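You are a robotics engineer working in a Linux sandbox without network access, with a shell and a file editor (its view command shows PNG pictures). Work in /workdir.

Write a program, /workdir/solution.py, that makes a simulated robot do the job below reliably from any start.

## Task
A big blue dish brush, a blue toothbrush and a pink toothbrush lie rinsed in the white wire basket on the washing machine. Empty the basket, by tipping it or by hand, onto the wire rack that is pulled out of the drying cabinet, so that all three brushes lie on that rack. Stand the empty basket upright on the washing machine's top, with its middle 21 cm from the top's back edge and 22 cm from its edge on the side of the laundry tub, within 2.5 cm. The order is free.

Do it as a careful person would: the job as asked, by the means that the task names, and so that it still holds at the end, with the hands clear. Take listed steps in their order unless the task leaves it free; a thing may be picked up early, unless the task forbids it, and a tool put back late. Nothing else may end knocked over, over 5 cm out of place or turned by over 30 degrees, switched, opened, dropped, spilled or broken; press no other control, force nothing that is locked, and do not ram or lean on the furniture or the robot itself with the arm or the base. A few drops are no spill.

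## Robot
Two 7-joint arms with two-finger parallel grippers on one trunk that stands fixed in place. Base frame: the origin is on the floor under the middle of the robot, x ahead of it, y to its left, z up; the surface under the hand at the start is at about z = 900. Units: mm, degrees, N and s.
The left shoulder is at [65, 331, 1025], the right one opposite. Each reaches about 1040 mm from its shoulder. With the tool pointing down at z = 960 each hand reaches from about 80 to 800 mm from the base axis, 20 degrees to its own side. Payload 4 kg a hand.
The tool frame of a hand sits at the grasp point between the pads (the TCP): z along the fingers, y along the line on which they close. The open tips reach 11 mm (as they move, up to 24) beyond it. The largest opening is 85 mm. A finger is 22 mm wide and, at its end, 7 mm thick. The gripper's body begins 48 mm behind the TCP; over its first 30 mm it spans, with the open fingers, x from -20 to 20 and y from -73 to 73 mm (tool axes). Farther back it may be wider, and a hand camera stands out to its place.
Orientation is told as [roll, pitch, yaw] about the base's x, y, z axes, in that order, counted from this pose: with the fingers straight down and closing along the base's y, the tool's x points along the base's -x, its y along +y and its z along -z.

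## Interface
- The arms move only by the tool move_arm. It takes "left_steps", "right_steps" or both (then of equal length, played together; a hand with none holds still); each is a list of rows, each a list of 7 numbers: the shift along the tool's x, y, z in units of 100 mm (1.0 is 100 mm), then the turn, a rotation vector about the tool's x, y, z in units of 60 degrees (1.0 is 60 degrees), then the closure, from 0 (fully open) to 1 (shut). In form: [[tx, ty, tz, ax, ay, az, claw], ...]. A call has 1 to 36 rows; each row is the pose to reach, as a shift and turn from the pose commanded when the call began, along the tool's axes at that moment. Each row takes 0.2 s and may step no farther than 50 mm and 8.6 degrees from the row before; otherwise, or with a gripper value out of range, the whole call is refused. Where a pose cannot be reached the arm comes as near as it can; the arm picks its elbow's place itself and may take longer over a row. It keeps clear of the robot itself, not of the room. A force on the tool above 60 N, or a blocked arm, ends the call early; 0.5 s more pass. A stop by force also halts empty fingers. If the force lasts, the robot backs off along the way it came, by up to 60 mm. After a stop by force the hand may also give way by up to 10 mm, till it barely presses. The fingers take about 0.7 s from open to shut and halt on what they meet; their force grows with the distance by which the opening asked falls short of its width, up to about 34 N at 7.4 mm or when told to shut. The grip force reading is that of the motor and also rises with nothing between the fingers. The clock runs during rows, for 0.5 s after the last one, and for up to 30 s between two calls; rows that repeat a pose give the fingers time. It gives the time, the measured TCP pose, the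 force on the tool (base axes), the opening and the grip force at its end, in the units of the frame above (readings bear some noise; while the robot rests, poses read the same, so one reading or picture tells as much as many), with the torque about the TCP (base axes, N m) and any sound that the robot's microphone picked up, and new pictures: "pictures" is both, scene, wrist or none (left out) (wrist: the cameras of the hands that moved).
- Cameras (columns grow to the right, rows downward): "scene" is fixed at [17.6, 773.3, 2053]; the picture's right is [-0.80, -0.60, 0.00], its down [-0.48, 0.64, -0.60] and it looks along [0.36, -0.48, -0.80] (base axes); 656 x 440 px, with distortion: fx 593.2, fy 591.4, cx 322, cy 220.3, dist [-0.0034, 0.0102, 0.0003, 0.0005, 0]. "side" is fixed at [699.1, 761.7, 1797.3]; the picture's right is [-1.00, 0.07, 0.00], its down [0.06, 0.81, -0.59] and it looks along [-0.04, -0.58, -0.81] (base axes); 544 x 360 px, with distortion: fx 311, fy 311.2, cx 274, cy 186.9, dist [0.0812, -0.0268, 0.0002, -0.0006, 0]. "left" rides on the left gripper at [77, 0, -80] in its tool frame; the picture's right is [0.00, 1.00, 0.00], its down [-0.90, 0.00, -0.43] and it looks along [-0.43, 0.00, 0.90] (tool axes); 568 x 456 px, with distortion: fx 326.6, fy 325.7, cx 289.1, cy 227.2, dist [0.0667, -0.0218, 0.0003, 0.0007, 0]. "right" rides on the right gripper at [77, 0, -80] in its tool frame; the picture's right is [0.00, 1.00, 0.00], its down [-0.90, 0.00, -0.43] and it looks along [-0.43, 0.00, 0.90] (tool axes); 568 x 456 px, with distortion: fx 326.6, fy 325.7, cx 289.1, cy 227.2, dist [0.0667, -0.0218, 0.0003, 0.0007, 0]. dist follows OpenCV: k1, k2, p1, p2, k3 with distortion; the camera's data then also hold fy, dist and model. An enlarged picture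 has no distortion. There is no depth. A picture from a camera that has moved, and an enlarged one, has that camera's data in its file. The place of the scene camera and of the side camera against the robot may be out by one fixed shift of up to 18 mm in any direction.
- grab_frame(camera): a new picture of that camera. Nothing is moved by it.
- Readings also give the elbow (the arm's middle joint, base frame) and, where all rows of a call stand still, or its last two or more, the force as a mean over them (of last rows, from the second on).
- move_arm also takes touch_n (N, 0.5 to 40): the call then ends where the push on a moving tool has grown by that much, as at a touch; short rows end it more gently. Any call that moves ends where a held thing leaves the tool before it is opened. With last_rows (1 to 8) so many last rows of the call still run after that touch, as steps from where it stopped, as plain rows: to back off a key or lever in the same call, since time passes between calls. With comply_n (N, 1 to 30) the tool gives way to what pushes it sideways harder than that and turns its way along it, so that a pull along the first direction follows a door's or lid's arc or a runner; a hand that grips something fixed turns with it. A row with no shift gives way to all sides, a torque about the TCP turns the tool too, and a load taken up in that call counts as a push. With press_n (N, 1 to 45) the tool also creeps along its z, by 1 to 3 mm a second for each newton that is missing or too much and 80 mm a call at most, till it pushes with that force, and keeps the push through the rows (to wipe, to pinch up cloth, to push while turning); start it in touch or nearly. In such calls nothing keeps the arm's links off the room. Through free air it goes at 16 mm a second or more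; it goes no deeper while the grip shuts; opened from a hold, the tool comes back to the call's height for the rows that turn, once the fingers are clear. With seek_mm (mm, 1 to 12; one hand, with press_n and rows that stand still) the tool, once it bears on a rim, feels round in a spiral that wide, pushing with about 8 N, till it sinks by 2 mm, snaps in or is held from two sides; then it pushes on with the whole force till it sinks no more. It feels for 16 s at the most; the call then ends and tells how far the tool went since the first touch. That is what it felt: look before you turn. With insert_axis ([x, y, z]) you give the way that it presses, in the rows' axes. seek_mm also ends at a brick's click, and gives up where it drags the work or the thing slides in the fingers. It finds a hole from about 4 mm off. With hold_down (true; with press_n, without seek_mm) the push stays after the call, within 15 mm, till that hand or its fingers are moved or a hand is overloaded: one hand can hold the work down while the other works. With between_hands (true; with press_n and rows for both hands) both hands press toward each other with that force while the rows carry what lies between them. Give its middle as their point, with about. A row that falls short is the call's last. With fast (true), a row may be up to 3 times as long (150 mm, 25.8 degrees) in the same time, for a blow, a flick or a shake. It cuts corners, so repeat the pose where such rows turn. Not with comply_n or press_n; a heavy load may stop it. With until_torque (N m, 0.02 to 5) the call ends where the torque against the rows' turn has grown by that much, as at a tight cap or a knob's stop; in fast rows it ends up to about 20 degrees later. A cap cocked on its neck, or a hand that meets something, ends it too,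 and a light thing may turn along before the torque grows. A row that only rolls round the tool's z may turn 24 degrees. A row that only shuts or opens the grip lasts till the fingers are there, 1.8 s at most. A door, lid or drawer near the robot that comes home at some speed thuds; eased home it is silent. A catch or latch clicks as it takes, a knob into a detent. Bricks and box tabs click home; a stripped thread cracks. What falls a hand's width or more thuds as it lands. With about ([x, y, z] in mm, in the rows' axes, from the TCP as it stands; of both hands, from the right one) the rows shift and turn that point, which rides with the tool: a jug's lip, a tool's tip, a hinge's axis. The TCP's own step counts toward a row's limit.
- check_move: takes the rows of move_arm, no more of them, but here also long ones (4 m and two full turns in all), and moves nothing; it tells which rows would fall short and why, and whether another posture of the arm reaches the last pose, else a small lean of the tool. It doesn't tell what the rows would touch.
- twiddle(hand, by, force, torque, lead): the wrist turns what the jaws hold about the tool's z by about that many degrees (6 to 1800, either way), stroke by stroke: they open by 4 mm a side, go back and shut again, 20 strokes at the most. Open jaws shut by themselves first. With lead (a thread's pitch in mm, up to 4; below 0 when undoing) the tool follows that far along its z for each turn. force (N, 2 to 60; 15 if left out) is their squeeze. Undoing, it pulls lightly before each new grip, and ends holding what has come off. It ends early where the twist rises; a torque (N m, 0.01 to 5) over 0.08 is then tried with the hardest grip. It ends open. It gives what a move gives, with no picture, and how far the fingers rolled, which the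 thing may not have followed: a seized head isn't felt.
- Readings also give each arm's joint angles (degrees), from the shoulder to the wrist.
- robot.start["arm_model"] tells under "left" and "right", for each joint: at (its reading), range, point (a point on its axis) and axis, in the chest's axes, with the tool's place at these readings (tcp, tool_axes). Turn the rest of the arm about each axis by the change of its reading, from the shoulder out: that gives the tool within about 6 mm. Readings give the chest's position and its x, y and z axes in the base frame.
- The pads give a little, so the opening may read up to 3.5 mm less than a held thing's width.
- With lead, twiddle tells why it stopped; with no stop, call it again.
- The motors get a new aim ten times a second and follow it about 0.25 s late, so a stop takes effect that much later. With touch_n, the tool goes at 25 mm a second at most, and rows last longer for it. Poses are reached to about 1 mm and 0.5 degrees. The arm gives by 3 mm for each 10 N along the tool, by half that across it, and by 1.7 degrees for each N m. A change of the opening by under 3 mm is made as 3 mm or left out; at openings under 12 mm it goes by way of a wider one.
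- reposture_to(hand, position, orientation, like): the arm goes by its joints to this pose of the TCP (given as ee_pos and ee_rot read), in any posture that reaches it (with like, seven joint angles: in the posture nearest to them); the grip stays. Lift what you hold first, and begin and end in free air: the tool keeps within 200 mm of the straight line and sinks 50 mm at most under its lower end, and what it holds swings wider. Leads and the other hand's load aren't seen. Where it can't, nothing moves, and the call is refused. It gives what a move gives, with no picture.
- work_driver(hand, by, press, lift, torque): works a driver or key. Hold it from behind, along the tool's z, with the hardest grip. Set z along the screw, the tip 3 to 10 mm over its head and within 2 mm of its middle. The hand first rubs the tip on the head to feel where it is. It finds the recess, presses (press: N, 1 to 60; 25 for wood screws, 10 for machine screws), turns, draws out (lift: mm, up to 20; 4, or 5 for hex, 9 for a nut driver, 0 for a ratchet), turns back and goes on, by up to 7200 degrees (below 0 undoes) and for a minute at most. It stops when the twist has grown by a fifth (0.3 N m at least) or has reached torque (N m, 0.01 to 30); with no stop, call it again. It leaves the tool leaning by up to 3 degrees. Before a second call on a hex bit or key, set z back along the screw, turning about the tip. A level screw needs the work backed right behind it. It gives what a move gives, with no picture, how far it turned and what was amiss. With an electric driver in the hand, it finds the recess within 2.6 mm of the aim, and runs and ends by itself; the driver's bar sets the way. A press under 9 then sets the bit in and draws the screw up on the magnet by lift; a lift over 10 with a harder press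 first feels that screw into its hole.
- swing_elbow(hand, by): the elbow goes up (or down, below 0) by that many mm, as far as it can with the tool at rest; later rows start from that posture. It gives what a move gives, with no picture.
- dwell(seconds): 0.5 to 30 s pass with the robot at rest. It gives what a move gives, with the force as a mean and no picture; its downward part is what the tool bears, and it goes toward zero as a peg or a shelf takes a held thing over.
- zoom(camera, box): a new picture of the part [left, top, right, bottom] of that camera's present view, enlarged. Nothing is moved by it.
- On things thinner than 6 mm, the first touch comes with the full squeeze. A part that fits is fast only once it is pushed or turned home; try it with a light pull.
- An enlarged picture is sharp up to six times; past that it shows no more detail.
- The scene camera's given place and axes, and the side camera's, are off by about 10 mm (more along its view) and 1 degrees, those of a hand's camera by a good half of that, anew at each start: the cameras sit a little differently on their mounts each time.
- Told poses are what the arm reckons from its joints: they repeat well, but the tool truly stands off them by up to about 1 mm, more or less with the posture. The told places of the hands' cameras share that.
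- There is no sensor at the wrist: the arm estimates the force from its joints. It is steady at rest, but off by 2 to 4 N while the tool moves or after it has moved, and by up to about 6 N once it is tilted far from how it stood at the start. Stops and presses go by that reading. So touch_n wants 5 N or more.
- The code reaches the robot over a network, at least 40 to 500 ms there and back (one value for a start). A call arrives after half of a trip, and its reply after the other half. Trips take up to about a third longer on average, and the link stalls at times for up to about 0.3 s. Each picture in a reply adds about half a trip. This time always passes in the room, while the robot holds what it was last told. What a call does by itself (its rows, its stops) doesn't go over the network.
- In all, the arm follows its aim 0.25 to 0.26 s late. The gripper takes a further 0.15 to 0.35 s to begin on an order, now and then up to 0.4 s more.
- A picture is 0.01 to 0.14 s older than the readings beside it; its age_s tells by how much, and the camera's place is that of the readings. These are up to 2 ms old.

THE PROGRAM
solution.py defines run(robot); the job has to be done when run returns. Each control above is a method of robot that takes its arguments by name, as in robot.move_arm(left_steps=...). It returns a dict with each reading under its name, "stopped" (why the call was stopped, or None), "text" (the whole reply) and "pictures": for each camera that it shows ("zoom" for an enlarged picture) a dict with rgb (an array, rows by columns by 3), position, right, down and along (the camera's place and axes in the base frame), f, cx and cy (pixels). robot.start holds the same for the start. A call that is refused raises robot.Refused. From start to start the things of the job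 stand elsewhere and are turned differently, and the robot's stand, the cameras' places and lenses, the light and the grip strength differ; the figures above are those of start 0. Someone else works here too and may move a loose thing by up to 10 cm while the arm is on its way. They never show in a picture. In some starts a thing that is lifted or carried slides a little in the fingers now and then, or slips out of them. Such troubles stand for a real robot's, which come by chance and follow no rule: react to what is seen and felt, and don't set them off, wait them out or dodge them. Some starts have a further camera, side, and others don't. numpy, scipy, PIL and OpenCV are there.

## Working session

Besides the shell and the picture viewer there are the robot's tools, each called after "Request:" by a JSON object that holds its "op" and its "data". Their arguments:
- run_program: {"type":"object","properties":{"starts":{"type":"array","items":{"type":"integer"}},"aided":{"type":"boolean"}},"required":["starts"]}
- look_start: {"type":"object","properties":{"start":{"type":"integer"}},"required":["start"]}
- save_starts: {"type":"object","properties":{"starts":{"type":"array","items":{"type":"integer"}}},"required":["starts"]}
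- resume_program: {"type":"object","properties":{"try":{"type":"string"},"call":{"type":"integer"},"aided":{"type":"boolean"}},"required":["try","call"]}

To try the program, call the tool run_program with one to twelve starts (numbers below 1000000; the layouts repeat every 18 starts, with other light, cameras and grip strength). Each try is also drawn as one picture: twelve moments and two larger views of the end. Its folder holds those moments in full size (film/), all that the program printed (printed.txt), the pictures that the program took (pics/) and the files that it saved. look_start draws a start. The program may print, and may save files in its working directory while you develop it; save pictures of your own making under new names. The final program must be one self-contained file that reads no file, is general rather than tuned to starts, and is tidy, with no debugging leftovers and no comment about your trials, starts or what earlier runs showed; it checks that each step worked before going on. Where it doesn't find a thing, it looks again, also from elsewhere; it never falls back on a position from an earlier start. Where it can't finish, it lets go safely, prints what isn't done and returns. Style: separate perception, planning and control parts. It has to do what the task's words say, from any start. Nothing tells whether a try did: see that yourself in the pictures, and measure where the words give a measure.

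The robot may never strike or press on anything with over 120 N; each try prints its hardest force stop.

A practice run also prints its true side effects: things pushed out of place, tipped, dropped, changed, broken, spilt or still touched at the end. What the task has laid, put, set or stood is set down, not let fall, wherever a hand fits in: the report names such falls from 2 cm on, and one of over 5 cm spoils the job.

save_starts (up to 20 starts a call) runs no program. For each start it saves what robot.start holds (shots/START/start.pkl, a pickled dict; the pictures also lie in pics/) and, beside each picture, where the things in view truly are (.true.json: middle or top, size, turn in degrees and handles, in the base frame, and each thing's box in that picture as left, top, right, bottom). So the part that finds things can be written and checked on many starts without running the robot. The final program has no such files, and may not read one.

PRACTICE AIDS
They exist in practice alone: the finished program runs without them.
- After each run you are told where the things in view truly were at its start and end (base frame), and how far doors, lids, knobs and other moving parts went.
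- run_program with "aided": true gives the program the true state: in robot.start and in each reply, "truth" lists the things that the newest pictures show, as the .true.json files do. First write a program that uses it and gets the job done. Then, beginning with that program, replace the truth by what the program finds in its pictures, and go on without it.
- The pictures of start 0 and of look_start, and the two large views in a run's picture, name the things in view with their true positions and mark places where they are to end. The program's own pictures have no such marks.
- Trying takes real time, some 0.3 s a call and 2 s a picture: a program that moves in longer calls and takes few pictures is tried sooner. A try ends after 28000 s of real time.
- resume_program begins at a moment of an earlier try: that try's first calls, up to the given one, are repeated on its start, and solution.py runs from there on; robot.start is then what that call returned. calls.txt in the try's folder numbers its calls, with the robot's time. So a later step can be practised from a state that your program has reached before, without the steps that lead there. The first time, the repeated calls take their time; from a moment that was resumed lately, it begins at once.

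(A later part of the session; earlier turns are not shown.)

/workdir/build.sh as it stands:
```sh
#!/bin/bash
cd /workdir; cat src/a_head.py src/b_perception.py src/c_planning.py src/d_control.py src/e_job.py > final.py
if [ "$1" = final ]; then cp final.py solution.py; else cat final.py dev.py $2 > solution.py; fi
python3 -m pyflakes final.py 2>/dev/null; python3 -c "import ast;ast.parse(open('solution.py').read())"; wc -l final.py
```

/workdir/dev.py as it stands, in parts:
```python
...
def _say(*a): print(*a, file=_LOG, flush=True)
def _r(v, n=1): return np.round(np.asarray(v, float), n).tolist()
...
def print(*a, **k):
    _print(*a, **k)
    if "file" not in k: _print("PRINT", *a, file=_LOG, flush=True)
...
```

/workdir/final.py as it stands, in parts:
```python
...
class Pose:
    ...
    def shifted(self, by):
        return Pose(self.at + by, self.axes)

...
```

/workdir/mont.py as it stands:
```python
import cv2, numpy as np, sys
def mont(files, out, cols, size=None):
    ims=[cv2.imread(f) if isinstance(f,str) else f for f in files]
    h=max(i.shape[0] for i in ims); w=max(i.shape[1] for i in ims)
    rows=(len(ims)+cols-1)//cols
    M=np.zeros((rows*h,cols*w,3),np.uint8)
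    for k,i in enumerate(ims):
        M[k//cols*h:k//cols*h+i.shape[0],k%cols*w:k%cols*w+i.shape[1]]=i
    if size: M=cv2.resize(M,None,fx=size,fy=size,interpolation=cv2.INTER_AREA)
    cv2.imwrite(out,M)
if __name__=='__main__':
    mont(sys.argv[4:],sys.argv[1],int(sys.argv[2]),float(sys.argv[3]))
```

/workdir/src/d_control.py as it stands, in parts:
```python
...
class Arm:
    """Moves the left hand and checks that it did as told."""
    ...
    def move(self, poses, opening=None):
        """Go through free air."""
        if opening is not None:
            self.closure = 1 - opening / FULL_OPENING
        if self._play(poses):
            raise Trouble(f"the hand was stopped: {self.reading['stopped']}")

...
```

Request:
{"op": "run_program", "data": {"starts": [18,19,20,21,22,23]}}

```text
start 18: the program ran to its end; ended at 310 s after 123 calls; force stops 0; side effects: none; picture: runs/010_start18/film.png
truly, at the start (base frame, mm): dish brush middle [727.0, 396.0, 876.0], turned 0.0 degrees; top of the middle drying rack top [470.0, -285.0, 900.0], turned -90.0 degrees; toothbrush middle [697.0, 331.0, 864.0], turned 0.0 degrees; toothbrush middle [767.0, 356.0, 864.0], turned 0.0 degrees; freezer basket middle [727.0, 361.0, 935.0], turned -90.0 degrees; washing machine top top [825.0, 300.0, 850.0], turned -90.0 degrees; middle drying rack middle [470.0, -285.0, 896.0], slid to 360.0 (shut 0.0, open 360.0); washing machine start button middle [544.0, 45.0, 760.0], slid to -0.0 (shut 0.0, open 2.0); washing machine power button middle [544.0, 150.0, 760.0], slid to -0.0 (shut 0.0, open 2.0)
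truly, at the end (base frame, mm): dish brush middle [303.0, -216.0, 920.0], turned -88.0 degrees; top of the middle drying rack top [470.0, -285.0, 900.0], turned -90.0 degrees; toothbrush middle [385.0, -224.0, 908.0], turned 91.0 degrees; toothbrush middle [436.0, -265.0, 908.0], turned -90.0 degrees; freezer basket middle [891.0, 376.0, 935.0], turned -90.0 degrees; washing machine top top [825.0, 300.0, 850.0], turned -90.0 degrees; middle drying rack middle [470.0, -285.0, 896.0], slid to 359.9 (shut 0.0, open 360.0)
truly, parts that move: middle drying rack slides from 0 (shut) to 360 (open) mm: 360 at the start, 359.9 to 360 on the way, 359.9 at the end; washing machine start button slides from 0 (shut) to 2 (open) mm: -0 at the start, -0 to -0 on the way, -0 at the end; washing machine power button slides from 0 (shut) to 2 (open) mm: -0 at the start, -0 to -0 on the way, -0 at the end; washing machine program dial turns from 0 (shut) to 315 (open) degrees: 0 at the start, 0 to 0 on the way, 0 at the end; drying cabinet door turns from 0 (shut) to 86 (open) degrees: 86 at the start, 86 to 86 on the way, 86 at the end; washing machine soap drawer slides from 0 (shut) to 200 (open) mm: 0 at the start, 0 to 0 on the way, 0 at the end
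Trying again: what the hand held has left the fingers.
Trying again: what the hand held has left the fingers.
Done.

start 19: the program ran to its end; ended at 259 s after 96 calls; force stops 0; side effects: none; picture: runs/010_start19/film.png
truly, at the start (base frame, mm): dish brush middle [658.0, 289.0, 876.0], turned 0.0 degrees; top of the middle drying rack top [420.0, -285.0, 900.0], turned -90.0 degrees; toothbrush middle [628.0, 224.0, 864.0], turned 0.0 degrees; toothbrush middle [698.0, 249.0, 864.0], turned 0.0 degrees; freezer basket middle [658.0, 254.0, 935.0], turned -90.0 degrees; washing machine top top [775.0, 300.0, 850.0], turned -90.0 degrees; middle drying rack middle [420.0, -285.0, 896.0], slid to 360.0 (shut 0.0, open 360.0); washing machine start button middle [494.0, 45.0, 760.0], slid to -0.0 (shut 0.0, open 2.0); washing machine power button middle [494.0, 150.0, 760.0], slid to -0.0 (shut 0.0, open 2.0)
truly, at the end (base frame, mm): dish brush middle [246.0, -223.0, 920.0], turned -91.0 degrees; top of the middle drying rack top [420.0, -285.0, 900.0], turned -90.0 degrees; toothbrush middle [329.0, -272.0, 908.0], turned -90.0 degrees; toothbrush middle [382.0, -269.0, 908.0], turned -90.0 degrees; freezer basket middle [837.0, 375.0, 935.0], turned -90.0 degrees; washing machine top top [775.0, 300.0, 850.0], turned -90.0 degrees; middle drying rack middle [420.0, -285.0, 896.0], slid to 360.0 (shut 0.0, open 360.0)
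truly, parts that move: middle drying rack slides from 0 (shut) to 360 (open) mm: 360 at the start, 360 to 360 on the way, 360 at the end; washing machine start button slides from 0 (shut) to 2 (open) mm: -0 at the start, -0 to -0 on the way, -0 at the end; washing machine power button slides from 0 (shut) to 2 (open) mm: -0 at the start, -0 to -0 on the way, -0 at the end; washing machine program dial turns from 0 (shut) to 315 (open) degrees: 0 at the start, 0 to 0 on the way, 0 at the end; drying cabinet door turns from 0 (shut) to 86 (open) degrees: 86 at the start, 86 to 86 on the way, 86 at the end; washing machine soap drawer slides from 0 (shut) to 200 (open) mm: 0 at the start, 0 to 0 on the way, 0 at the end
Trying again: the dish brush is no longer where it was seen.
Done.

start 20: the program ran to its end; ended at 317 s after 110 calls; force stops 0; side effects: none; picture: runs/010_start20/film.png
truly, at the start (base frame, mm): dish brush middle [673.0, 237.0, 876.0], turned 0.0 degrees; top of the middle drying rack top [420.0, -285.0, 900.0], turned -90.0 degrees; toothbrush middle [643.0, 172.0, 864.0], turned 0.0 degrees; toothbrush middle [713.0, 197.0, 864.0], turned 0.0 degrees; freezer basket middle [673.0, 202.0, 935.0], turned -90.0 degrees; washing machine top top [775.0, 300.0, 850.0], turned -90.0 degrees; middle drying rack middle [420.0, -285.0, 896.0], slid to 360.0 (shut 0.0, open 360.0); washing machine program dial middle [486.0, 305.0, 776.0], turned to 0.0 degrees (shut 0.0, open 315.0); washing machine start button middle [494.0, 45.0, 760.0], slid to -0.0 (shut 0.0, open 2.0); washing machine power button middle [494.0, 150.0, 760.0], slid to -0.0 (shut 0.0, open 2.0)
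truly, at the end (base frame, mm): dish brush middle [244.0, -219.0, 920.0], turned -90.0 degrees; top of the middle drying rack top [420.0, -285.0, 900.0], turned -90.0 degrees; toothbrush middle [317.0, -204.0, 908.0], turned 90.0 degrees; toothbrush middle [378.0, -269.0, 908.0], turned -91.0 degrees; freezer basket middle [838.0, 376.0, 935.0], turned -90.0 degrees; washing machine top top [775.0, 300.0, 850.0], turned -90.0 degrees; middle drying rack middle [420.0, -285.0, 896.0], slid to 359.8 (shut 0.0, open 360.0)
truly, parts that move: middle drying rack slides from 0 (shut) to 360 (open) mm: 360 at the start, 359.8 to 360 on the way, 359.8 at the end; washing machine program dial turns from 0 (shut) to 315 (open) degrees: 0 at the start, 0 to 0 on the way, 0 at the end; washing machine start button slides from 0 (shut) to 2 (open) mm: -0 at the start, -0 to -0 on the way, -0 at the end; washing machine power button slides from 0 (shut) to 2 (open) mm: -0 at the start, -0 to -0 on the way, -0 at the end; drying cabinet door turns from 0 (shut) to 86 (open) degrees: 86 at the start, 86 to 86 on the way, 86 at the end; washing machine soap drawer slides from 0 (shut) to 200 (open) mm: 0 at the start, 0 to 0 on the way, 0 at the end
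Done.

start 21: the program ran to its end; ended at 557 s after 220 calls; force stops 0; side effects: none; picture: runs/010_start21/film.png
truly, at the start (base frame, mm): dish brush middle [688.0, 208.0, 876.0], turned 0.0 degrees; top of the middle drying rack top [420.0, -335.0, 900.0], turned -90.0 degrees; toothbrush middle [658.0, 143.0, 864.0], turned 0.0 degrees; toothbrush middle [728.0, 168.0, 864.0], turned 0.0 degrees; freezer basket middle [688.0, 173.0, 935.0], turned -90.0 degrees; washing machine top top [775.0, 250.0, 850.0], turned -90.0 degrees; middle drying rack middle [420.0, -335.0, 896.0], slid to 360.0 (shut 0.0, open 360.0); washing machine start button middle [494.0, -5.0, 760.0], slid to -0.0 (shut 0.0, open 2.0); washing machine power button middle [494.0, 100.0, 760.0], slid to -0.0 (shut 0.0, open 2.0); washing machine program dial middle [486.0, 255.0, 776.0], turned to 0.0 degrees (shut 0.0, open 315.0)
truly, at the end (base frame, mm): dish brush middle [244.0, -270.0, 920.0], turned -89.0 degrees; top of the middle drying rack top [420.0, -335.0, 900.0], turned -90.0 degrees; toothbrush middle [319.0, -278.0, 908.0], turned -88.0 degrees; toothbrush middle [378.0, -279.0, 908.0], turned -91.0 degrees; freezer basket middle [838.0, 327.0, 935.0], turned -90.0 degrees; washing machine top top [775.0, 250.0, 850.0], turned -90.0 degrees; middle drying rack middle [420.0, -335.0, 896.0], slid to 359.9 (shut 0.0, open 360.0)
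truly, parts that move: middle drying rack slides from 0 (shut) to 360 (open) mm: 360 at the start, 359.9 to 360 on the way, 359.9 at the end; washing machine start button slides from 0 (shut) to 2 (open) mm: -0 at the start, -0 to -0 on the way, -0 at the end; washing machine power button slides from 0 (shut) to 2 (open) mm: -0 at the start, -0 to -0 on the way, -0 at the end; washing machine program dial turns from 0 (shut) to 315 (open) degrees: 0 at the start, 0 to 0 on the way, 0 at the end; drying cabinet door turns from 0 (shut) to 86 (open) degrees: 86 at the start, 86 to 86 on the way, 86 at the end; washing machine soap drawer slides from 0 (shut) to 200 (open) mm: 0 at the start, 0 to 0 on the way, 0 at the end
Done.

start 22: the program ran to its end; ended at 281 s after 118 calls; force stops 0; side effects: none; picture: runs/010_start22/film.png
truly, at the start (base frame, mm): dish brush middle [715.0, 254.0, 876.0], turned 0.0 degrees; top of the middle drying rack top [420.0, -335.0, 900.0], turned -90.0 degrees; toothbrush middle [685.0, 189.0, 864.0], turned 0.0 degrees; toothbrush middle [755.0, 214.0, 864.0], turned 0.0 degrees; freezer basket middle [715.0, 219.0, 935.0], turned -90.0 degrees; washing machine top top [775.0, 250.0, 850.0], turned -90.0 degrees; washing machine program dial middle [486.0, 255.0, 776.0], turned to 0.0 degrees (shut 0.0, open 315.0); middle drying rack middle [420.0, -335.0, 896.0], slid to 360.0 (shut 0.0, open 360.0); washing machine power button middle [494.0, 100.0, 760.0], slid to -0.0 (shut 0.0, open 2.0); washing machine start button middle [494.0, -5.0, 760.0], slid to -0.0 (shut 0.0, open 2.0)
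truly, at the end (base frame, mm): dish brush middle [251.0, -269.0, 920.0], turned -91.0 degrees; top of the middle drying rack top [420.0, -335.0, 900.0], turned -90.0 degrees; toothbrush middle [326.0, -216.0, 908.0], turned 90.0 degrees; toothbrush middle [374.0, -237.0, 908.0], turned -91.0 degrees; freezer basket middle [837.0, 328.0, 935.0], turned -90.0 degrees; washing machine top top [775.0, 250.0, 850.0], turned -90.0 degrees; middle drying rack middle [420.0, -335.0, 896.0], slid to 360.0 (shut 0.0, open 360.0)
truly, parts that move: washing machine program dial turns from 0 (shut) to 315 (open) degrees: 0 at the start, 0 to 0 on the way, 0 at the end; middle drying rack slides from 0 (shut) to 360 (open) mm: 360 at the start, 360 to 360 on the way, 360 at the end; washing machine power button slides from 0 (shut) to 2 (open) mm: -0 at the start, -0 to -0 on the way, -0 at the end; washing machine start button slides from 0 (shut) to 2 (open) mm: -0 at the start, -0 to -0 on the way, -0 at the end; drying cabinet door turns from 0 (shut) to 86 (open) degrees: 86 at the start, 86 to 86 on the way, 86 at the end; washing machine soap drawer slides from 0 (shut) to 200 (open) mm: 0 at the start, 0 to 0 on the way, 0 at the end; washing machine drum turns from 0 (shut) to 120 (open) degrees: 0 at the start, 0 to 0 on the way, 0 at the end
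Trying again: the dish brush is no longer where it was seen.
Done.

start 23: the program ran to its end; ended at 248 s after 104 calls; force stops 0; side effects: none; picture: runs/010_start23/film.png
truly, at the start (base frame, mm): dish brush middle [718.0, 203.0, 876.0], turned 0.0 degrees; top of the middle drying rack top [470.0, -285.0, 900.0], turned -90.0 degrees; toothbrush middle [688.0, 138.0, 864.0], turned 0.0 degrees; toothbrush middle [758.0, 163.0, 864.0], turned 0.0 degrees; freezer basket middle [718.0, 168.0, 935.0], turned -90.0 degrees; washing machine top top [825.0, 300.0, 850.0], turned -90.0 degrees; middle drying rack middle [470.0, -285.0, 896.0], slid to 360.0 (shut 0.0, open 360.0); washing machine program dial middle [536.0, 305.0, 776.0], turned to 0.0 degrees (shut 0.0, open 315.0)
truly, at the end (base frame, mm): dish brush middle [450.0, -299.0, 920.0], turned -92.0 degrees; top of the middle drying rack top [470.0, -285.0, 900.0], turned -90.0 degrees; toothbrush middle [295.0, -187.0, 908.0], turned -90.0 degrees; toothbrush middle [358.0, -227.0, 908.0], turned -90.0 degrees; freezer basket middle [889.0, 377.0, 935.0], turned -90.0 degrees; washing machine top top [825.0, 300.0, 850.0], turned -90.0 degrees; middle drying rack middle [470.0, -285.0, 896.0], slid to 360.0 (shut 0.0, open 360.0)
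truly, parts that move: middle drying rack slides from 0 (shut) to 360 (open) mm: 360 at the start, 360 to 360 on the way, 360 at the end; washing machine program dial turns from 0 (shut) to 315 (open) degrees: 0 at the start, 0 to 0 on the way, 0 at the end; washing machine start button slides from 0 (shut) to 2 (open) mm: -0 at the start, -0 to -0 on the way, -0 at the end; drying cabinet door turns from 0 (shut) to 86 (open) degrees: 86 at the start, 86 to 86 on the way, 86 at the end; washing machine power button slides from 0 (shut) to 2 (open) mm: -0 at the start, -0 to -0 on the way, -0 at the end; washing machine soap drawer slides from 0 (shut) to 200 (open) mm: 0 at the start, 0 to 0 on the way, 0 at the end
Trying again: the dish brush is no longer where it was seen.
Done.
```

```bash
cd /workdir
cat > brief.py <<'E'
import sys,re
for run in sys.argv[1:]:
    print('==',run); pic=''; B=None
    for l in open(f'runs/{run}/dev.txt'):
        l=l.rstrip()
        if 'picture' in l: pic='p'+l.split()[-1]
        l=re.sub(r' \(\d+\.\ds\)$','',l); l=re.sub(r' q \[[^]]*\]','',l)
        if 'find_outline B [' in l:
            v=[float(x) for x in re.findall(r'-?\d+\.\d+',l)[:5]]
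            if B is None or abs(v[0]-B[0])+abs(v[1]-B[1])>5 or v[4]<.75: print('  ',pic,'basket',v)
            B=v
        elif 'find_outline' in l:
            if 'None' in l: print('  ',pic,l.strip())
        elif 'find_brushes' in l: print('  ',pic,re.sub(r'(\d)\.\d',r'\1',l.strip()[13:]))
        elif re.match(r'\s+(grip|drag)',l) and 'None' not in l: print('    ',l.strip().replace(' toothbrush',''))
        elif 'PRINT' in l or 'REFUSED' in l or ('stopped' in l and ('force on the tool changed' not in l)): print(l[:170])
E
python3 brief.py 010_start18 010_start20 010_start21 010_start22 010_start23
```

```text
== 010_start18
   p4 basket [727.0, 359.6, 853.5, 0.3, 0.88]
   p5 dish [728, 392, 856] 0 | pink [666, 328, 856] 0 | blue [736, 353, 856] 1
     grip dish brush [733.6, 392.1, 881.0] z[-0.0, 0.1, -0.99] face 1 merit 8.5
   p8 dish [297, -219, 902] -90
   p9 pink [665, 327, 856] 1 | blue [735, 353, 856] 1
     grip pink [655.2, 329.2, 881.4] z[0.0, -0.1, -0.99] face 1 merit 6.9
   p12 dish [299, -219, 902] -89 | pink [382, -159, 902] 86
   p13 blue [735, 353, 856] 0
     grip blue [743.6, 353.7, 880.2] z[0.09, 0.0, -1.0] face 1 merit 9.2
62 move 21  t 160.8 [743.6, 354.6, 1015.6] [-0.1, 9.1, -179.2] w 0.0 F [0.6, 0.4, 0.1] stopped in row 4 (left hand): the held thing left the tool;
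PRINT Trying again: what the hand held has left the fingers.
   p16 blue [731, 355, 856] 4
     grip blue [740.0, 356.2, 880.2] z[0.09, 0.01, -1.0] face 4 merit 9.2
   p19 dish [300, -219, 902] -89 | pink [383, -158, 902] 86 | blue [436, -235, 902] 99
   p20 
   p21 dish [300, -218, 902] -89 | pink [382, -158, 902] 86 | blue [436, -235, 902] 99
     grip pink [383.3, -148.9, 925.8] z[0.0, 0.0, -1.0] face 86 merit 10.0
98 move 8  t 249.5 [380.6, -247.8, 1010.6] [-2.1, 3.3, 90.4] w 0.0 F [1.0, 0.2, 0.1] stopped in row 8 (left hand): the held thing left the tool;
PRINT Trying again: what the hand held has left the fingers.
   p24 
   p25 dish [302, -219, 902] -89 | pink [387, -258, 902] 90 | blue [436, -235, 902] 100
   p30 basket [891.1, 376.4, 853.4, 0.6, 0.97]
   p31 dish [302, -218, 902] -89 | pink [388, -258, 902] 90 | blue [436, -235, 902] 98
PRINT Done.
== 010_start20
   p4 basket [670.6, 202.8, 854.3, 0.1, 0.9]
   p5 dish [671, 235, 856] 0 | pink [608, 171, 856] -0 | blue [678, 196, 856] -0
     grip dish brush [676.5, 235.2, 881.0] z[-0.0, 0.1, -0.99] face 1 merit 8.5
   p8 dish [240, -218, 902] -92
   p9 pink [608, 170, 856] -0 | blue [679, 196, 856] 0
     grip pink [598.8, 172.0, 880.4] z[-0.0, -0.05, -1.0] face -0 merit 7.3
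   p12 dish [240, -219, 902] -92 | pink [325, -155, 902] 82
   p13 blue [679, 196, 856] 0
     grip blue [689.4, 196.5, 879.4] z[0.0, 0.0, -1.0] face 0 merit 10.0
   p16 dish [240, -218, 902] -92 | pink [324, -154, 902] 82 | blue [376, -236, 902] 96
   p17 
   p18 dish [240, -219, 902] -92 | pink [324, -154, 902] 82 | blue [376, -237, 902] -82
     grip pink [326.1, -144.8, 925.4] z[0.0, 0.0, -1.0] face 83 merit 10.0
   p21 dish [240, -218, 902] -92 | pink [315, -236, 902] 88 | blue [377, -237, 902] -83
   p26 basket [836.3, 378.0, 852.2, 0.4, 0.96]
   p27 dish [239, -218, 902] -92 | pink [315, -236, 902] 88 | blue [377, -236, 902] 97
PRINT Done.
== 010_start21
   p4 basket [686.0, 173.9, 852.5, -0.1, 0.82]
   p5 dish [686, 207, 856] 0 | pink [623, 143, 856] -0 | blue [695, 167, 856] -0
     grip dish brush [691.5, 207.3, 881.0] z[-0.0, 0.1, -0.99] face 0 merit 8.5
   p8 dish [240, -267, 901] -90
   p9 pink [623, 143, 856] -0 | blue [694, 167, 856] 0
     grip pink [613.9, 144.3, 880.4] z[-0.0, -0.05, -1.0] face -1 merit 7.7
   p12 dish [240, -268, 901] -90 | pink [326, -207, 901] 83
   p13 blue [694, 168, 856] 0
     grip blue [704.5, 168.7, 879.4] z[0.0, 0.0, -1.0] face 1 merit 10.0
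   p16 dish [240, -268, 901] -90 | pink [325, -208, 901] 83 | blue [376, -247, 901] -93
   p17 
   p18 dish [240, -268, 901] -90 | pink [325, -208, 901] 83 | blue [376, -247, 901] -93
     grip pink [326.9, -198.4, 924.5] z[0.0, 0.0, -1.0] face 83 merit 10.0
   p21 dish [239, -267, 901] -90 | pink [320, -206, 901] 79 | blue [375, -248, 901] -92
   p22 
   p23 dish [240, -268, 901] -90 | pink [322, -207, 901] 80 | blue [376, -247, 901] -93
     grip pink [323.7, -198.0, 924.5] z[0.0, 0.0, -1.0] face 80 merit 10.0
   p26 dish [240, -267, 901] -90 | pink [320, -207, 901] 79 | blue [376, -246, 901] -93
   p27 
   p28 dish [240, -268, 901] -90 | pink [317, -207, 901] 79 | blue [376, -247, 901] -92
     grip pink [319.7, -197.9, 924.5] z[0.0, 0.0, -1.0] face 79 merit 10.0
   p31 dish [240, -267, 901] -90 | pink [318, -208, 901] 78 | blue [375, -247, 901] -93
   p32 
   p33 dish [241, -268, 901] -90 | pink [316, -208, 901] 78 | blue [376, -247, 901] -93
     grip pink [318.9, -198.9, 924.5] z[0.0, 0.0, -1.0] face 78 merit 10.0
   p36 dish [240, -268, 901] -90 | pink [320, -205, 901] 78 | blue [376, -247, 901] -93
   p37 
   p38 dish [240, -268, 901] -90 | pink [321, -206, 901] 80 | blue [376, -247, 901] -92
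     grip pink [323.6, -196.3, 924.5] z[0.0, 0.0, -1.0] face 81 merit 10.0
   p41 dish [240, -268, 901] -90 | pink [316, -206, 901] 89 | blue [375, -247, 901] -93
   p42 
   p43 dish [241, -268, 901] -90 | pink [315, -207, 901] 78 | blue [376, -247, 901] -92
     grip pink [317.9, -197.4, 924.5] z[0.0, 0.0, -1.0] face 78 merit 10.0
   p46 dish [240, -268, 901] -90 | pink [317, -247, 901] 76 | blue [376, -247, 901] -93
   p51 basket [835.1, 328.2, 851.7, 0.3, 0.92]
   p52 dish [241, -268, 901] -90 | pink [317, -247, 901] -90 | blue [376, -249, 901] -92
PRINT Done.
== 010_start22
   p4 basket [715.6, 219.5, 852.8, 0.1, 0.84]
   p5 dish [715, 252, 856] 0 | pink [653, 188, 856] -0 | blue [724, 213, 856] 0
     grip dish brush [720.9, 252.3, 881.0] z[-0.0, 0.1, -0.99] face 0 merit 8.5
PRINT Trying again: the dish brush is no longer where it was seen.
   p8 dish [762, 273, 856] 2 | pink [653, 188, 856] -0 | blue [726, 213, 856] 0
     grip dish brush [765.3, 270.1, 886.6] z[0.16, 0.31, -0.94] face -1 merit 4.0
   p11 dish [246, -268, 900] -92
   p12 pink [653, 188, 856] -0 | blue [726, 214, 856] 0
     grip pink [643.5, 189.7, 880.4] z[-0.0, -0.05, -1.0] face -0 merit 7.7
   p15 dish [247, -267, 900] -92 | pink [336, -246, 900] 88
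   p16 blue [724, 213, 856] 1
     grip blue [734.8, 214.9, 880.4] z[0.0, -0.05, -1.0] face 1 merit 9.2
   p19 dish [248, -268, 900] -92 | pink [336, -246, 900] 88 | blue [375, -207, 900] -92
   p20 
   p21 dish [248, -268, 900] -92 | pink [336, -246, 900] 88 | blue [376, -207, 900] -92
     grip pink [337.1, -236.8, 924.2] z[0.0, 0.0, -1.0] face 88 merit 10.0
   p24 dish [250, -268, 900] -91 | pink [327, -249, 900] 82 | blue [375, -207, 900] -92
   p29 basket [837.9, 328.5, 851.2, 0.6, 0.96]
   p30 dish [251, -268, 900] -91 | pink [328, -249, 900] 81 | blue [376, -206, 900] -92
PRINT Done.
== 010_start23
   p4 basket [719.9, 167.6, 852.6, 0.1, 0.93]
   p5 dish [719, 200, 856] 0 | pink [656, 135, 856] 0 | blue [727, 160, 856] -0
     grip dish brush [724.7, 199.6, 881.0] z[-0.0, 0.1, -0.99] face 1 merit 8.5
PRINT Trying again: the dish brush is no longer where it was seen.
   p8 dish [766, 226, 856] 2 | pink [657, 135, 856] 0 | blue [728, 160, 856] 1
     grip dish brush [759.5, 221.9, 887.4] z[0.16, 0.36, -0.92] face -1 merit 2.5
     grip pink [647.4, 136.7, 880.4] z[0.0, -0.05, -1.0] face 1 merit 7.3
   p11 pink [296, -156, 900] -91
   p12 dish [766, 227, 856] 3 | blue [728, 160, 856] 0
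     grip dish brush [759.3, 223.0, 887.4] z[0.15, 0.36, -0.92] face -1 merit 2.3
     grip blue [736.6, 161.1, 880.2] z[0.09, 0.0, -1.0] face 1 merit 9.2
   p15 pink [296, -156, 900] -92 | blue [359, -196, 900] -91
   p16 dish [766, 229, 856] 3
     grip dish brush [759.4, 224.5, 887.4] z[0.15, 0.36, -0.92] face -0 merit 0.8
   p19 pink [296, -157, 900] -92 | blue [359, -195, 900] -91
   p20 pink [297, -157, 900] -92 | blue [359, -195, 900] -90
   p21 dish [450, -300, 900] -89 | pink [296, -156, 900] -91 | blue [359, -196, 900] -91
   p26 basket [888.8, 376.8, 851.5, 0.4, 0.91]
   p27 pink [297, -155, 900] -92 | blue [359, -195, 900] -92
   p28 pink [299, -155, 900] -92 | blue [360, -194, 900] -89
   p29 dish [449, -300, 900] -89 | pink [296, -156, 900] -91 | blue [359, -196, 900] -91
PRINT Done.
```

```bash
cd /workdir; cat > vw.py <<'E'
import pickle,sys,cv2
from mont import mont
# usage: vw.py cols scale RUN:i,j RUN:k ...
ims=[]
for a in sys.argv[3:]:
    run,idx=a.split(':'); V=pickle.load(open(f'runs/{run}/views.pkl','rb'))
    for i in map(int,idx.split(',')):
        im=cv2.cvtColor(V[i]['pic']['rgb'],cv2.COLOR_RGB2BGR); cv2.putText(im,f'{run[4:]} {i}',(8,24),0,.7,(0,0,255),2); ims.append(im)
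mont(ims,'v/a.png',int(sys.argv[1]),float(sys.argv[2]))
E
python3 vw.py 3 1 010_start21:12,21,46 010_start23:19,20,21; sed -n '/^9[0-9] /p;/^5[89] /p;/^6[0-2] /p' runs/010_start18/dev.txt | cut -c1-200 | sed 's/ q \[[^]]*\]//'; for s in 18 19 20 21 22 23; do awk '$2=="move"{w=$0; sub(/.* w /,"",w); split(w,a," "); printf "%s ", a[1]} END{print ""}' runs/010_start$s/dev.txt | tr ' ' '\n' | awk '$1<25 && $1>0' | tr '\n' ' '; echo; done
```

```text
58 move 1  t 152.5 [743.6, 353.6, 925.5] [0.0, 4.8, -179.1] w 26.7 F [0.5, 0.8, 0.7] 
59 move 1 T t 154.6 [743.6, 354.4, 888.4] [0.0, 4.8, -179.1] w 26.7 F [0.7, 0.4, 2.1] 
60 move 14 T t 157.6 [743.2, 354.6, 881.3] [0.0, 4.7, -179.1] w 26.7 F [-0.1, 0.3, 2.9] stopped in row 12 (left hand): the force on the tool changed
61 move 1  t 159.0 [743.3, 354.6, 881.9] [0.0, 5.2, -179.1] w 14.8 F [0.4, 0.8, 3.0] 
62 move 21  t 160.8 [743.6, 354.6, 1015.6] [-0.1, 9.1, -179.2] w 0.0 F [0.6, 0.4, 0.1] stopped in row 4 (left hand): the held thing left the tool; 
90 picture 22
91 move 1 T t 234.5 [384.3, -149.0, 981.6] [-0.4, -0.1, -93.4] w 27.2 F [0.6, -0.5, 0.8] 
92 picture 23
93 move 1  t 235.6 [382.1, -148.8, 971.0] [0.2, -0.2, -93.9] w 27.2 F [2.0, 1.0, 0.6] 
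94 move 1 T t 237.8 [383.4, -148.2, 933.1] [0.1, 0.4, -93.9] w 27.2 F [0.1, 0.6, 0.3] 
95 move 13 T t 240.8 [383.2, -148.5, 924.5] [0.0, 0.1, -93.6] w 27.6 F [-0.8, 1.2, 1.8] stopped in row 12 (left hand): the force on the tool changed
96 move 1  t 242.2 [383.0, -148.6, 925.0] [0.0, 0.1, -93.6] w 15.3 F [-0.8, 0.7, 1.1] 
97 move 21  t 247.2 [381.4, -217.5, 1008.7] [0.3, 0.0, 144.6] w 15.3 F [0.6, 0.3, 0.9] 
98 move 8  t 249.5 [380.6, -247.8, 1010.6] [-2.1, 3.3, 90.4] w 0.0 F [1.0, 0.2, 0.1] stopped in row 8 (left hand): the held thing left the tool; 
99 move 1  t 250.3 [380.5, -247.6, 1010.9] [-2.6, 3.9, 90.5] w 0.0 F [0.9, 0.2, -0.1] 
19.2 18.8 18.3 18.3 18.3 18.3 14.8 14.8 14.8 14.8 14.8 14.8 14.8 14.4 14.4 14.0 14.0 14.0 14.0 15.3 15.3 4.1 4.1 4.1 4.1 
19.6 19.6 19.6 19.6 19.6 19.6 15.1 14.8 14.8 14.8 14.8 14.8 14.8 14.8 14.8 14.8 14.8 14.8 3.9 3.9 3.9 3.9 
19.1 19.1 19.1 19.1 19.1 19.1 15.2 14.7 14.7 14.7 14.7 14.7 14.7 14.7 14.7 14.7 14.7 14.7 15.2 15.2 15.2 15.2 15.2 15.2 4.0 4.0 4.0 4.0 
19.3 19.3 19.3 19.3 19.3 19.3 15.1 15.1 15.1 15.1 15.1 15.1 14.8 14.8 14.8 14.8 14.8 14.8 14.8 14.8 14.8 14.8 14.8 14.8 14.8 14.8 14.8 14.8 14.8 14.8 14.8 14.8 14.8 14.8 14.8 14.8 14.8 14.8 14.8 14.8 14.8 14.8 14.8 14.8 14.8 14.8 14.8 14.8 14.8 14.8 14.8 14.8 14.8 14.8 4.0 4.0 4.0 4.0 
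19.5 19.5 19.5 19.5 19.5 19.5 15.2 15.2 15.2 15.2 15.2 14.8 14.5 14.5 14.5 14.5 14.5 14.5 14.8 14.8 14.8 14.8 14.8 14.8 4.0 4.0 4.0 4.0 
14.8 14.8 14.8 14.8 14.8 14.8 14.8 14.8 14.8 14.8 14.8 14.8 20.9 20.9 20.9 20.9 20.9 20.9 4.2 4.2 4.2 4.2 
```

View /workdir/v/a.png

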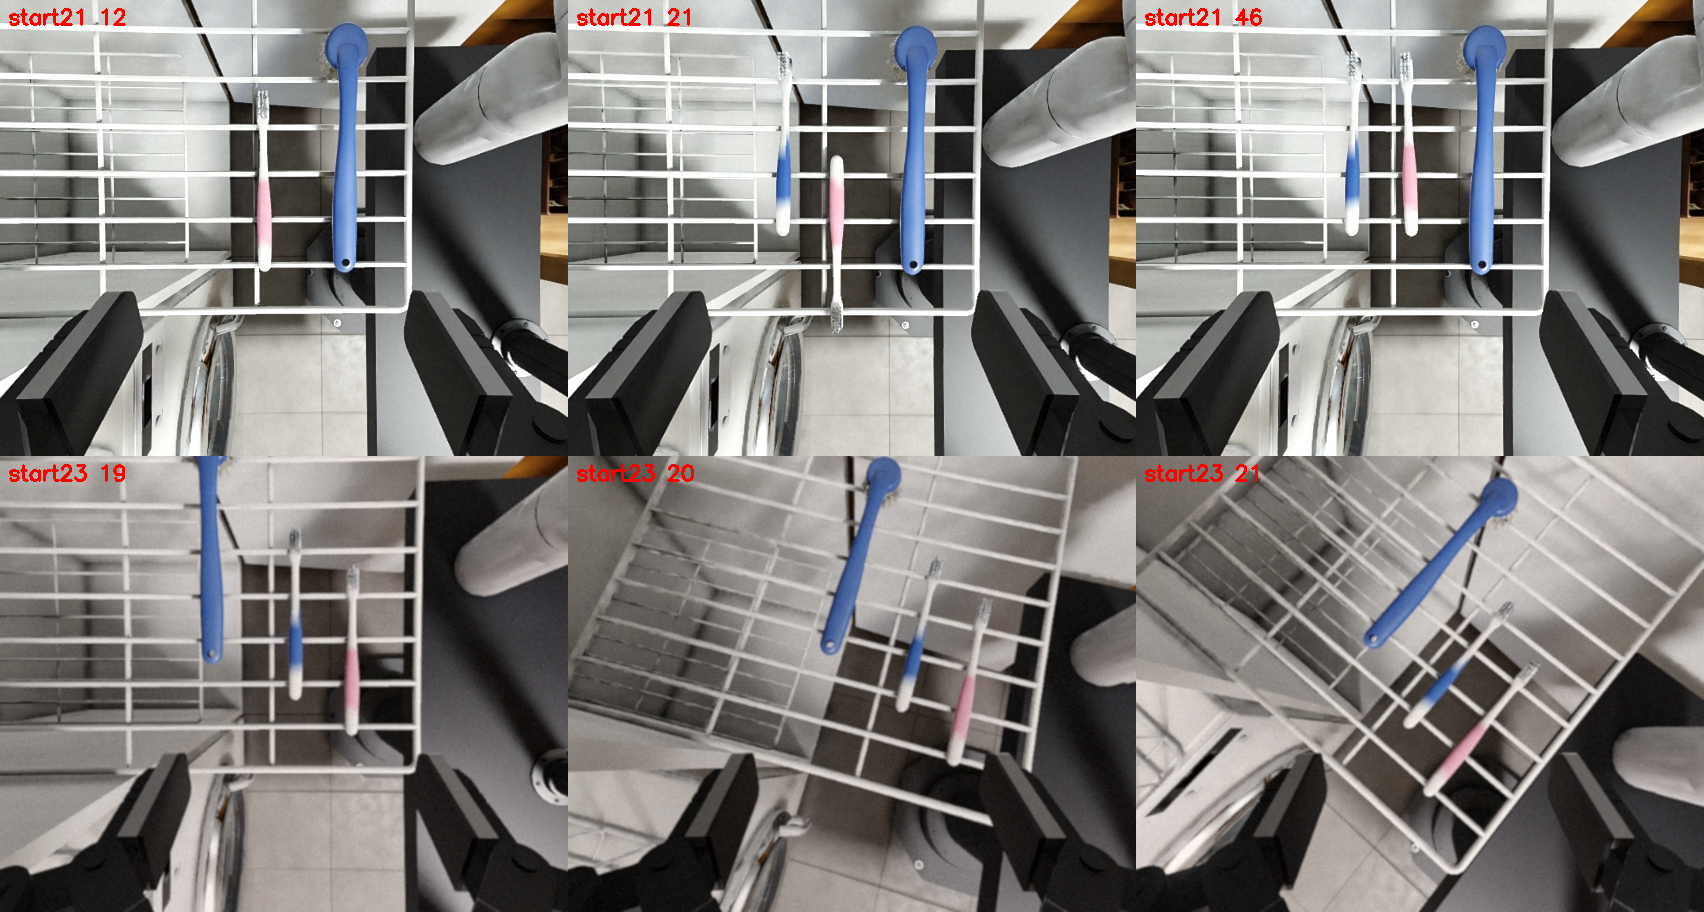

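```bash
cd /workdir; sed -n '/^2[0-4] /p' runs/010_start18/dev.txt | cut -c1-120; cat > x1.py <<'E'

def run(robot):
    arm = Arm(robot); arm.closure = 1.0
    def show(tag):
        r = robot.grab_frame(camera="left"); t = r["truth"]; t = t["things"] if isinstance(t, dict) else t
        _VIEWS.append(dict(pic=r["pictures"]["left"]))
        p = arm.pose
        c = [a for a in t if a["name"] == NAME]
        if c:
            a = min(c, key=lambda a: np.linalg.norm(np.array(a["centre"]) - p.at))
            _say(tag, arm.reading["clock"], _r(p.at), "w", arm.opening, arm.reading["left_gripper_force"], "rel", _r((np.array(a["centre"]) - p.at) @ p.axes), _r((np.array(a["handles"][0]) - p.at) @ p.axes), a["yaw"], a["tilt"], arm.reading["stopped"])
    NAME = "dish brush" if arm.opening > 17 else "toothbrush"
    p0 = arm.pose; show("start")
    for k, d in enumerate([(0,0,40),(0,0,90),(-30,0,200),(-130,0,220),(-30,-50,220),(-130,0,220),(-30,-50,220),(-130,0,220),(-30,-50,220),(-130,0,220),(-30,-50,220),(-130,0,220),(-30,-50,220),(-130,0,220),(-30,-50,220)]):
        try: arm.move([p0.shifted(np.array(d))])
        except Trouble as e: _say(e)
        show(k)
        if arm.opening < 2: break
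    _pk.dump(_VIEWS, open("views.pkl", "wb"))
E
./build.sh dev x1.py
```

```text
20 move 1  t 61.6 [734.1, 392.8, 927.1] [-6.2, 0.2, -179.4] w 35.6 F [0.6, 1.0, 0.5] q [2.0, 59.0, 17.0, 33.0, -8.0, 88.
21 move 1 T t 63.8 [732.9, 392.6, 888.6] [-5.8, -0.5, -179.4] w 35.6 F [0.1, -0.2, 1.1] q [2.0, 60.0, 16.0, 37.0, -8.0, 
22 move 13 T t 66.6 [733.0, 393.0, 881.5] [-5.6, 0.0, -179.4] w 36.0 F [-0.3, 0.0, 2.2] q [2.0, 60.0, 16.0, 40.0, -8.0, 
23 move 1  t 68.0 [733.0, 392.8, 882.4] [-6.1, 0.1, -179.4] w 19.2 F [-0.2, -0.1, 2.3] q [2.0, 60.0, 16.0, 40.0, -8.0, 8
24 move 21  t 73.0 [389.7, 28.2, 1110.0] [-5.6, 0.2, 116.4] w 18.8 F [0.5, 0.6, -2.3] q [45.0, 17.0, -2.0, 75.0, 6.0, 86
1233 final.py
```

Request:
{"op": "resume_program", "data": {"try": "010_start18", "call": 23, "aided": true}}

```text
start 18: the program ran to its end; ended at 97 s after 31 calls; force stops 0; side effects: dish brush is still touched; picture: runs/011_start18/film.png
truly, at the start (base frame, mm): dish brush middle [727.0, 396.0, 876.0], turned 0.0 degrees; top of the middle drying rack top [470.0, -285.0, 900.0], turned -90.0 degrees; toothbrush middle [697.0, 331.0, 864.0], turned 0.0 degrees; toothbrush middle [767.0, 356.0, 864.0], turned 0.0 degrees; freezer basket middle [727.0, 361.0, 935.0], turned -90.0 degrees; washing machine top top [825.0, 300.0, 850.0], turned -90.0 degrees; middle drying rack middle [470.0, -285.0, 896.0], slid to 360.0 (shut 0.0, open 360.0); washing machine start button middle [544.0, 45.0, 760.0], slid to -0.0 (shut 0.0, open 2.0); washing machine power button middle [544.0, 150.0, 760.0], slid to -0.0 (shut 0.0, open 2.0)
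truly, at the end (base frame, mm): dish brush middle [676.0, 352.0, 1093.0], turned 1.0 degrees; top of the middle drying rack top [470.0, -285.0, 900.0], turned -90.0 degrees; toothbrush middle [697.0, 331.0, 864.0], turned 0.0 degrees; toothbrush middle [767.0, 356.0, 864.0], turned 0.0 degrees; freezer basket middle [727.0, 361.0, 935.0], turned -90.0 degrees; washing machine top top [825.0, 300.0, 850.0], turned -90.0 degrees; washing machine program dial middle [536.0, 305.0, 776.0], turned to 0.0 degrees (shut 0.0, open 315.0); washing machine soap drawer middle [627.0, 486.0, 770.0], slid to 0.0 (shut 0.0, open 200.0); laundry tablet middle [957.0, 259.0, 1389.0], turned -78.0 degrees; laundry tablet middle [949.0, 173.0, 1389.0], turned -85.0 degrees
truly, parts that move: middle drying rack slides from 0 (shut) to 360 (open) mm: 360 at the start, 360 to 360 on the way, 360 at the end; washing machine start button slides from 0 (shut) to 2 (open) mm: -0 at the start, -0 to -0 on the way, -0 at the end; washing machine power button slides from 0 (shut) to 2 (open) mm: -0 at the start, -0 to -0 on the way, -0 at the end; washing machine program dial turns from 0 (shut) to 315 (open) degrees: 0 at the start, 0 to 0 on the way, 0 at the end; drying cabinet door turns from 0 (shut) to 86 (open) degrees: 86 at the start, 86 to 86 on the way, 86 at the end; washing machine soap drawer slides from 0 (shut) to 200 (open) mm: 0 at the start, 0 to 0 on the way, 0 at the end
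```

Request:
{"op": "resume_program", "data": {"try": "010_start18", "call": 61, "aided": true}}

```text
start 18: the program ran to its end; ended at 197 s after 31 calls; force stops 0; side effects: toothbrush mug toothbrush1 is still touched; picture: runs/012_start18/film.png
truly, at the start (base frame, mm): dish brush middle [727.0, 396.0, 876.0], turned 0.0 degrees; top of the middle drying rack top [470.0, -285.0, 900.0], turned -90.0 degrees; toothbrush middle [697.0, 331.0, 864.0], turned 0.0 degrees; toothbrush middle [767.0, 356.0, 864.0], turned 0.0 degrees; freezer basket middle [727.0, 361.0, 935.0], turned -90.0 degrees; washing machine top top [825.0, 300.0, 850.0], turned -90.0 degrees; middle drying rack middle [470.0, -285.0, 896.0], slid to 360.0 (shut 0.0, open 360.0); washing machine start button middle [544.0, 45.0, 760.0], slid to -0.0 (shut 0.0, open 2.0); washing machine power button middle [544.0, 150.0, 760.0], slid to -0.0 (shut 0.0, open 2.0)
truly, at the end (base frame, mm): dish brush middle [301.0, -218.0, 920.0], turned -89.0 degrees; top of the middle drying rack top [470.0, -285.0, 900.0], turned -90.0 degrees; toothbrush middle [381.0, -186.0, 908.0], turned -90.0 degrees; toothbrush middle [734.0, 306.0, 1084.0], turned 1.0 degrees; freezer basket middle [727.0, 361.0, 935.0], turned -90.0 degrees; washing machine top top [825.0, 300.0, 850.0], turned -90.0 degrees; washing machine program dial middle [536.0, 305.0, 776.0], turned to 0.0 degrees (shut 0.0, open 315.0); laundry tablet middle [957.0, 259.0, 1389.0], turned -78.0 degrees; washing machine soap drawer middle [627.0, 486.0, 770.0], slid to 0.0 (shut 0.0, open 200.0); laundry tablet middle [949.0, 173.0, 1389.0], turned -85.0 degrees
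truly, parts that move: middle drying rack slides from 0 (shut) to 360 (open) mm: 360 at the start, 359.9 to 360 on the way, 359.9 at the end; washing machine start button slides from 0 (shut) to 2 (open) mm: -0 at the start, -0 to -0 on the way, -0 at the end; washing machine power button slides from 0 (shut) to 2 (open) mm: -0 at the start, -0 to -0 on the way, -0 at the end; washing machine soap drawer slides from 0 (shut) to 200 (open) mm: 0 at the start, 0 to 0 on the way, 0 at the end; washing machine program dial turns from 0 (shut) to 315 (open) degrees: 0 at the start, 0 to 0 on the way, 0 at the end; drying cabinet door turns from 0 (shut) to 86 (open) degrees: 86 at the start, 86 to 86 on the way, 86 at the end
```

```bash
cd /workdir; for d in $(ls -d runs/* | tail -2); do echo $d; cut -c1-190 $d/dev.txt; done
```

```text
runs/011_start18
start 68.0 [733.1, 392.7, 882.2] w 19.2 19.2 rel [-6.1, -0.7, 6.3] [-71.1, 1.3, 13.0] 1.0 0 None
0 69.2 [732.1, 393.3, 920.0] w 19.2 19.7 rel [-5.1, -0.2, 5.1] [-70.1, 1.7, 11.0] 1.0 0 None
1 70.4 [733.6, 392.8, 973.4] w 19.2 19.5 rel [-5.6, -0.5, 7.5] [-70.6, 1.5, 13.3] 1.0 0 None
2 73.5 [701.3, 392.5, 1080.7] w 19.2 19.9 rel [-5.4, 0.1, 6.7] [-70.5, 1.8, 12.7] 1.0 0 None
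3 75.3 [604.8, 393.2, 1104.4] w 19.2 19.6 rel [-5.8, -1.1, 6.6] [-70.8, 1.2, 12.6] 1.0 1 None
the hand fell short by 21 mm and 0 degrees
4 77.3 [685.0, 352.4, 1101.8] w 19.2 19.7 rel [-6.0, 0.0, 6.8] [-71.0, 1.6, 12.7] 1.0 0 None
5 79.1 [602.5, 392.1, 1102.1] w 18.8 20.1 rel [-6.5, -1.3, 6.2] [-71.5, 0.6, 8.7] 1.0 4 None
the hand fell short by 21 mm and 0 degrees
6 81.0 [685.2, 352.7, 1101.6] w 18.8 20.2 rel [-6.2, -0.6, 6.7] [-71.2, 1.2, 8.5] 1.0 4 None
7 83.1 [602.6, 392.4, 1102.2] w 18.8 19.8 rel [-6.6, 0.0, 7.2] [-71.7, 1.3, 8.7] 1.0 4 None
the hand fell short by 19 mm and 0 degrees
8 85.0 [686.0, 350.9, 1101.2] w 18.8 19.5 rel [-6.0, 0.6, 7.2] [-72.0, 0.8, 8.9] 1.0 4 None
9 87.0 [602.7, 392.3, 1102.3] w 18.3 20.1 rel [-9.7, -0.9, 8.4] [-74.7, -0.1, 4.8] 1.0 9 None
the hand fell short by 20 mm and 0 degrees
10 88.9 [684.8, 351.4, 1101.7] w 18.3 19.6 rel [-9.8, 0.3, 8.7] [-74.8, 0.5, 5.7] 1.0 9 None
11 90.8 [602.3, 393.5, 1101.9] w 18.3 20.1 rel [-9.3, -0.8, 8.0] [-75.3, 0.4, 4.4] 1.0 9 None
the hand fell short by 21 mm and 0 degrees
12 92.7 [684.8, 352.1, 1101.7] w 18.3 19.6 rel [-10.8, -0.0, 8.7] [-75.8, 0.1, 5.6] 1.0 9 None
13 94.8 [602.4, 392.7, 1102.4] w 18.3 20.2 rel [-10.4, -0.6, 8.5] [-75.4, 0.1, 5.3] 1.0 9 None
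the hand fell short by 19 mm and 0 degrees
14 96.6 [686.0, 350.5, 1101.4] w 18.3 20.2 rel [-10.0, -0.7, 8.5] [-75.0, 0.3, 5.4] 1.0 9 None
runs/012_start18
start 161.0 [743.6, 355.7, 881.7] w 14.8 19.2 rel [21.7, 0.9, 19.8] [-16.5, 0.4, 20.3] 0.0 2 None
0 162.2 [743.6, 355.6, 921.3] w 14.8 19.7 rel [22.8, 0.8, 18.4] [-15.4, 0.3, 19.0] 0.0 2 None
1 163.6 [743.8, 355.3, 971.2] w 14.8 19.7 rel [22.6, 0.5, 19.3] [-15.6, 1.0, 19.9] 0.0 2 None
2 165.1 [714.1, 355.6, 1082.0] w 14.4 19.7 rel [21.3, 0.8, 19.0] [-17.0, 1.3, 19.6] 1.0 3 None
3 167.6 [614.7, 354.9, 1100.9] w 14.4 19.8 rel [20.7, 0.1, 18.8] [-17.5, 0.6, 19.4] 1.0 3 None
4 170.6 [712.2, 306.1, 1102.2] w 14.4 20.3 rel [20.2, 0.3, 19.1] [-17.0, 0.8, 19.8] 1.0 3 None
5 172.8 [613.7, 356.0, 1101.4] w 14.4 19.5 rel [20.7, 0.3, 18.4] [-17.5, -0.2, 18.9] 1.0 4 None
6 174.9 [713.2, 305.1, 1102.5] w 14.4 19.2 rel [21.1, 0.3, 19.5] [-17.1, 0.7, 20.0] 1.0 3 None
7 177.7 [615.0, 356.0, 1101.3] w 14.4 20.3 rel [20.4, 0.2, 19.2] [-17.8, 0.6, 19.8] 1.0 3 None
8 180.5 [712.5, 305.6, 1102.1] w 14.4 19.8 rel [20.8, 0.8, 19.1] [-17.4, 0.2, 19.6] 1.0 4 None
9 183.3 [614.7, 355.2, 1101.5] w 14.4 19.4 rel [20.6, 0.3, 19.5] [-17.6, -0.1, 20.0] 1.0 4 None
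10 186.2 [713.5, 307.4, 1102.3] w 14.4 19.6 rel [20.8, 1.7, 19.3] [-17.4, 1.1, 19.8] 1.0 4 None
11 189.0 [613.9, 354.3, 1101.2] w 14.4 19.9 rel [20.5, 0.5, 19.0] [-17.7, 0.0, 19.8] 1.0 4 None
12 191.0 [713.4, 306.6, 1102.8] w 14.4 19.7 rel [18.0, 0.8, 18.5] [-19.3, 1.3, 19.1] 1.0 4 None
13 193.0 [613.6, 355.3, 1101.5] w 14.4 19.5 rel [17.7, 0.4, 18.3] [-20.6, -0.1, 19.6] 1.0 4 None
14 196.5 [713.6, 306.4, 1101.3] w 14.4 19.4 rel [18.7, 0.7, 19.1] [-19.5, 1.0, 19.6] 1.0 5 None
```

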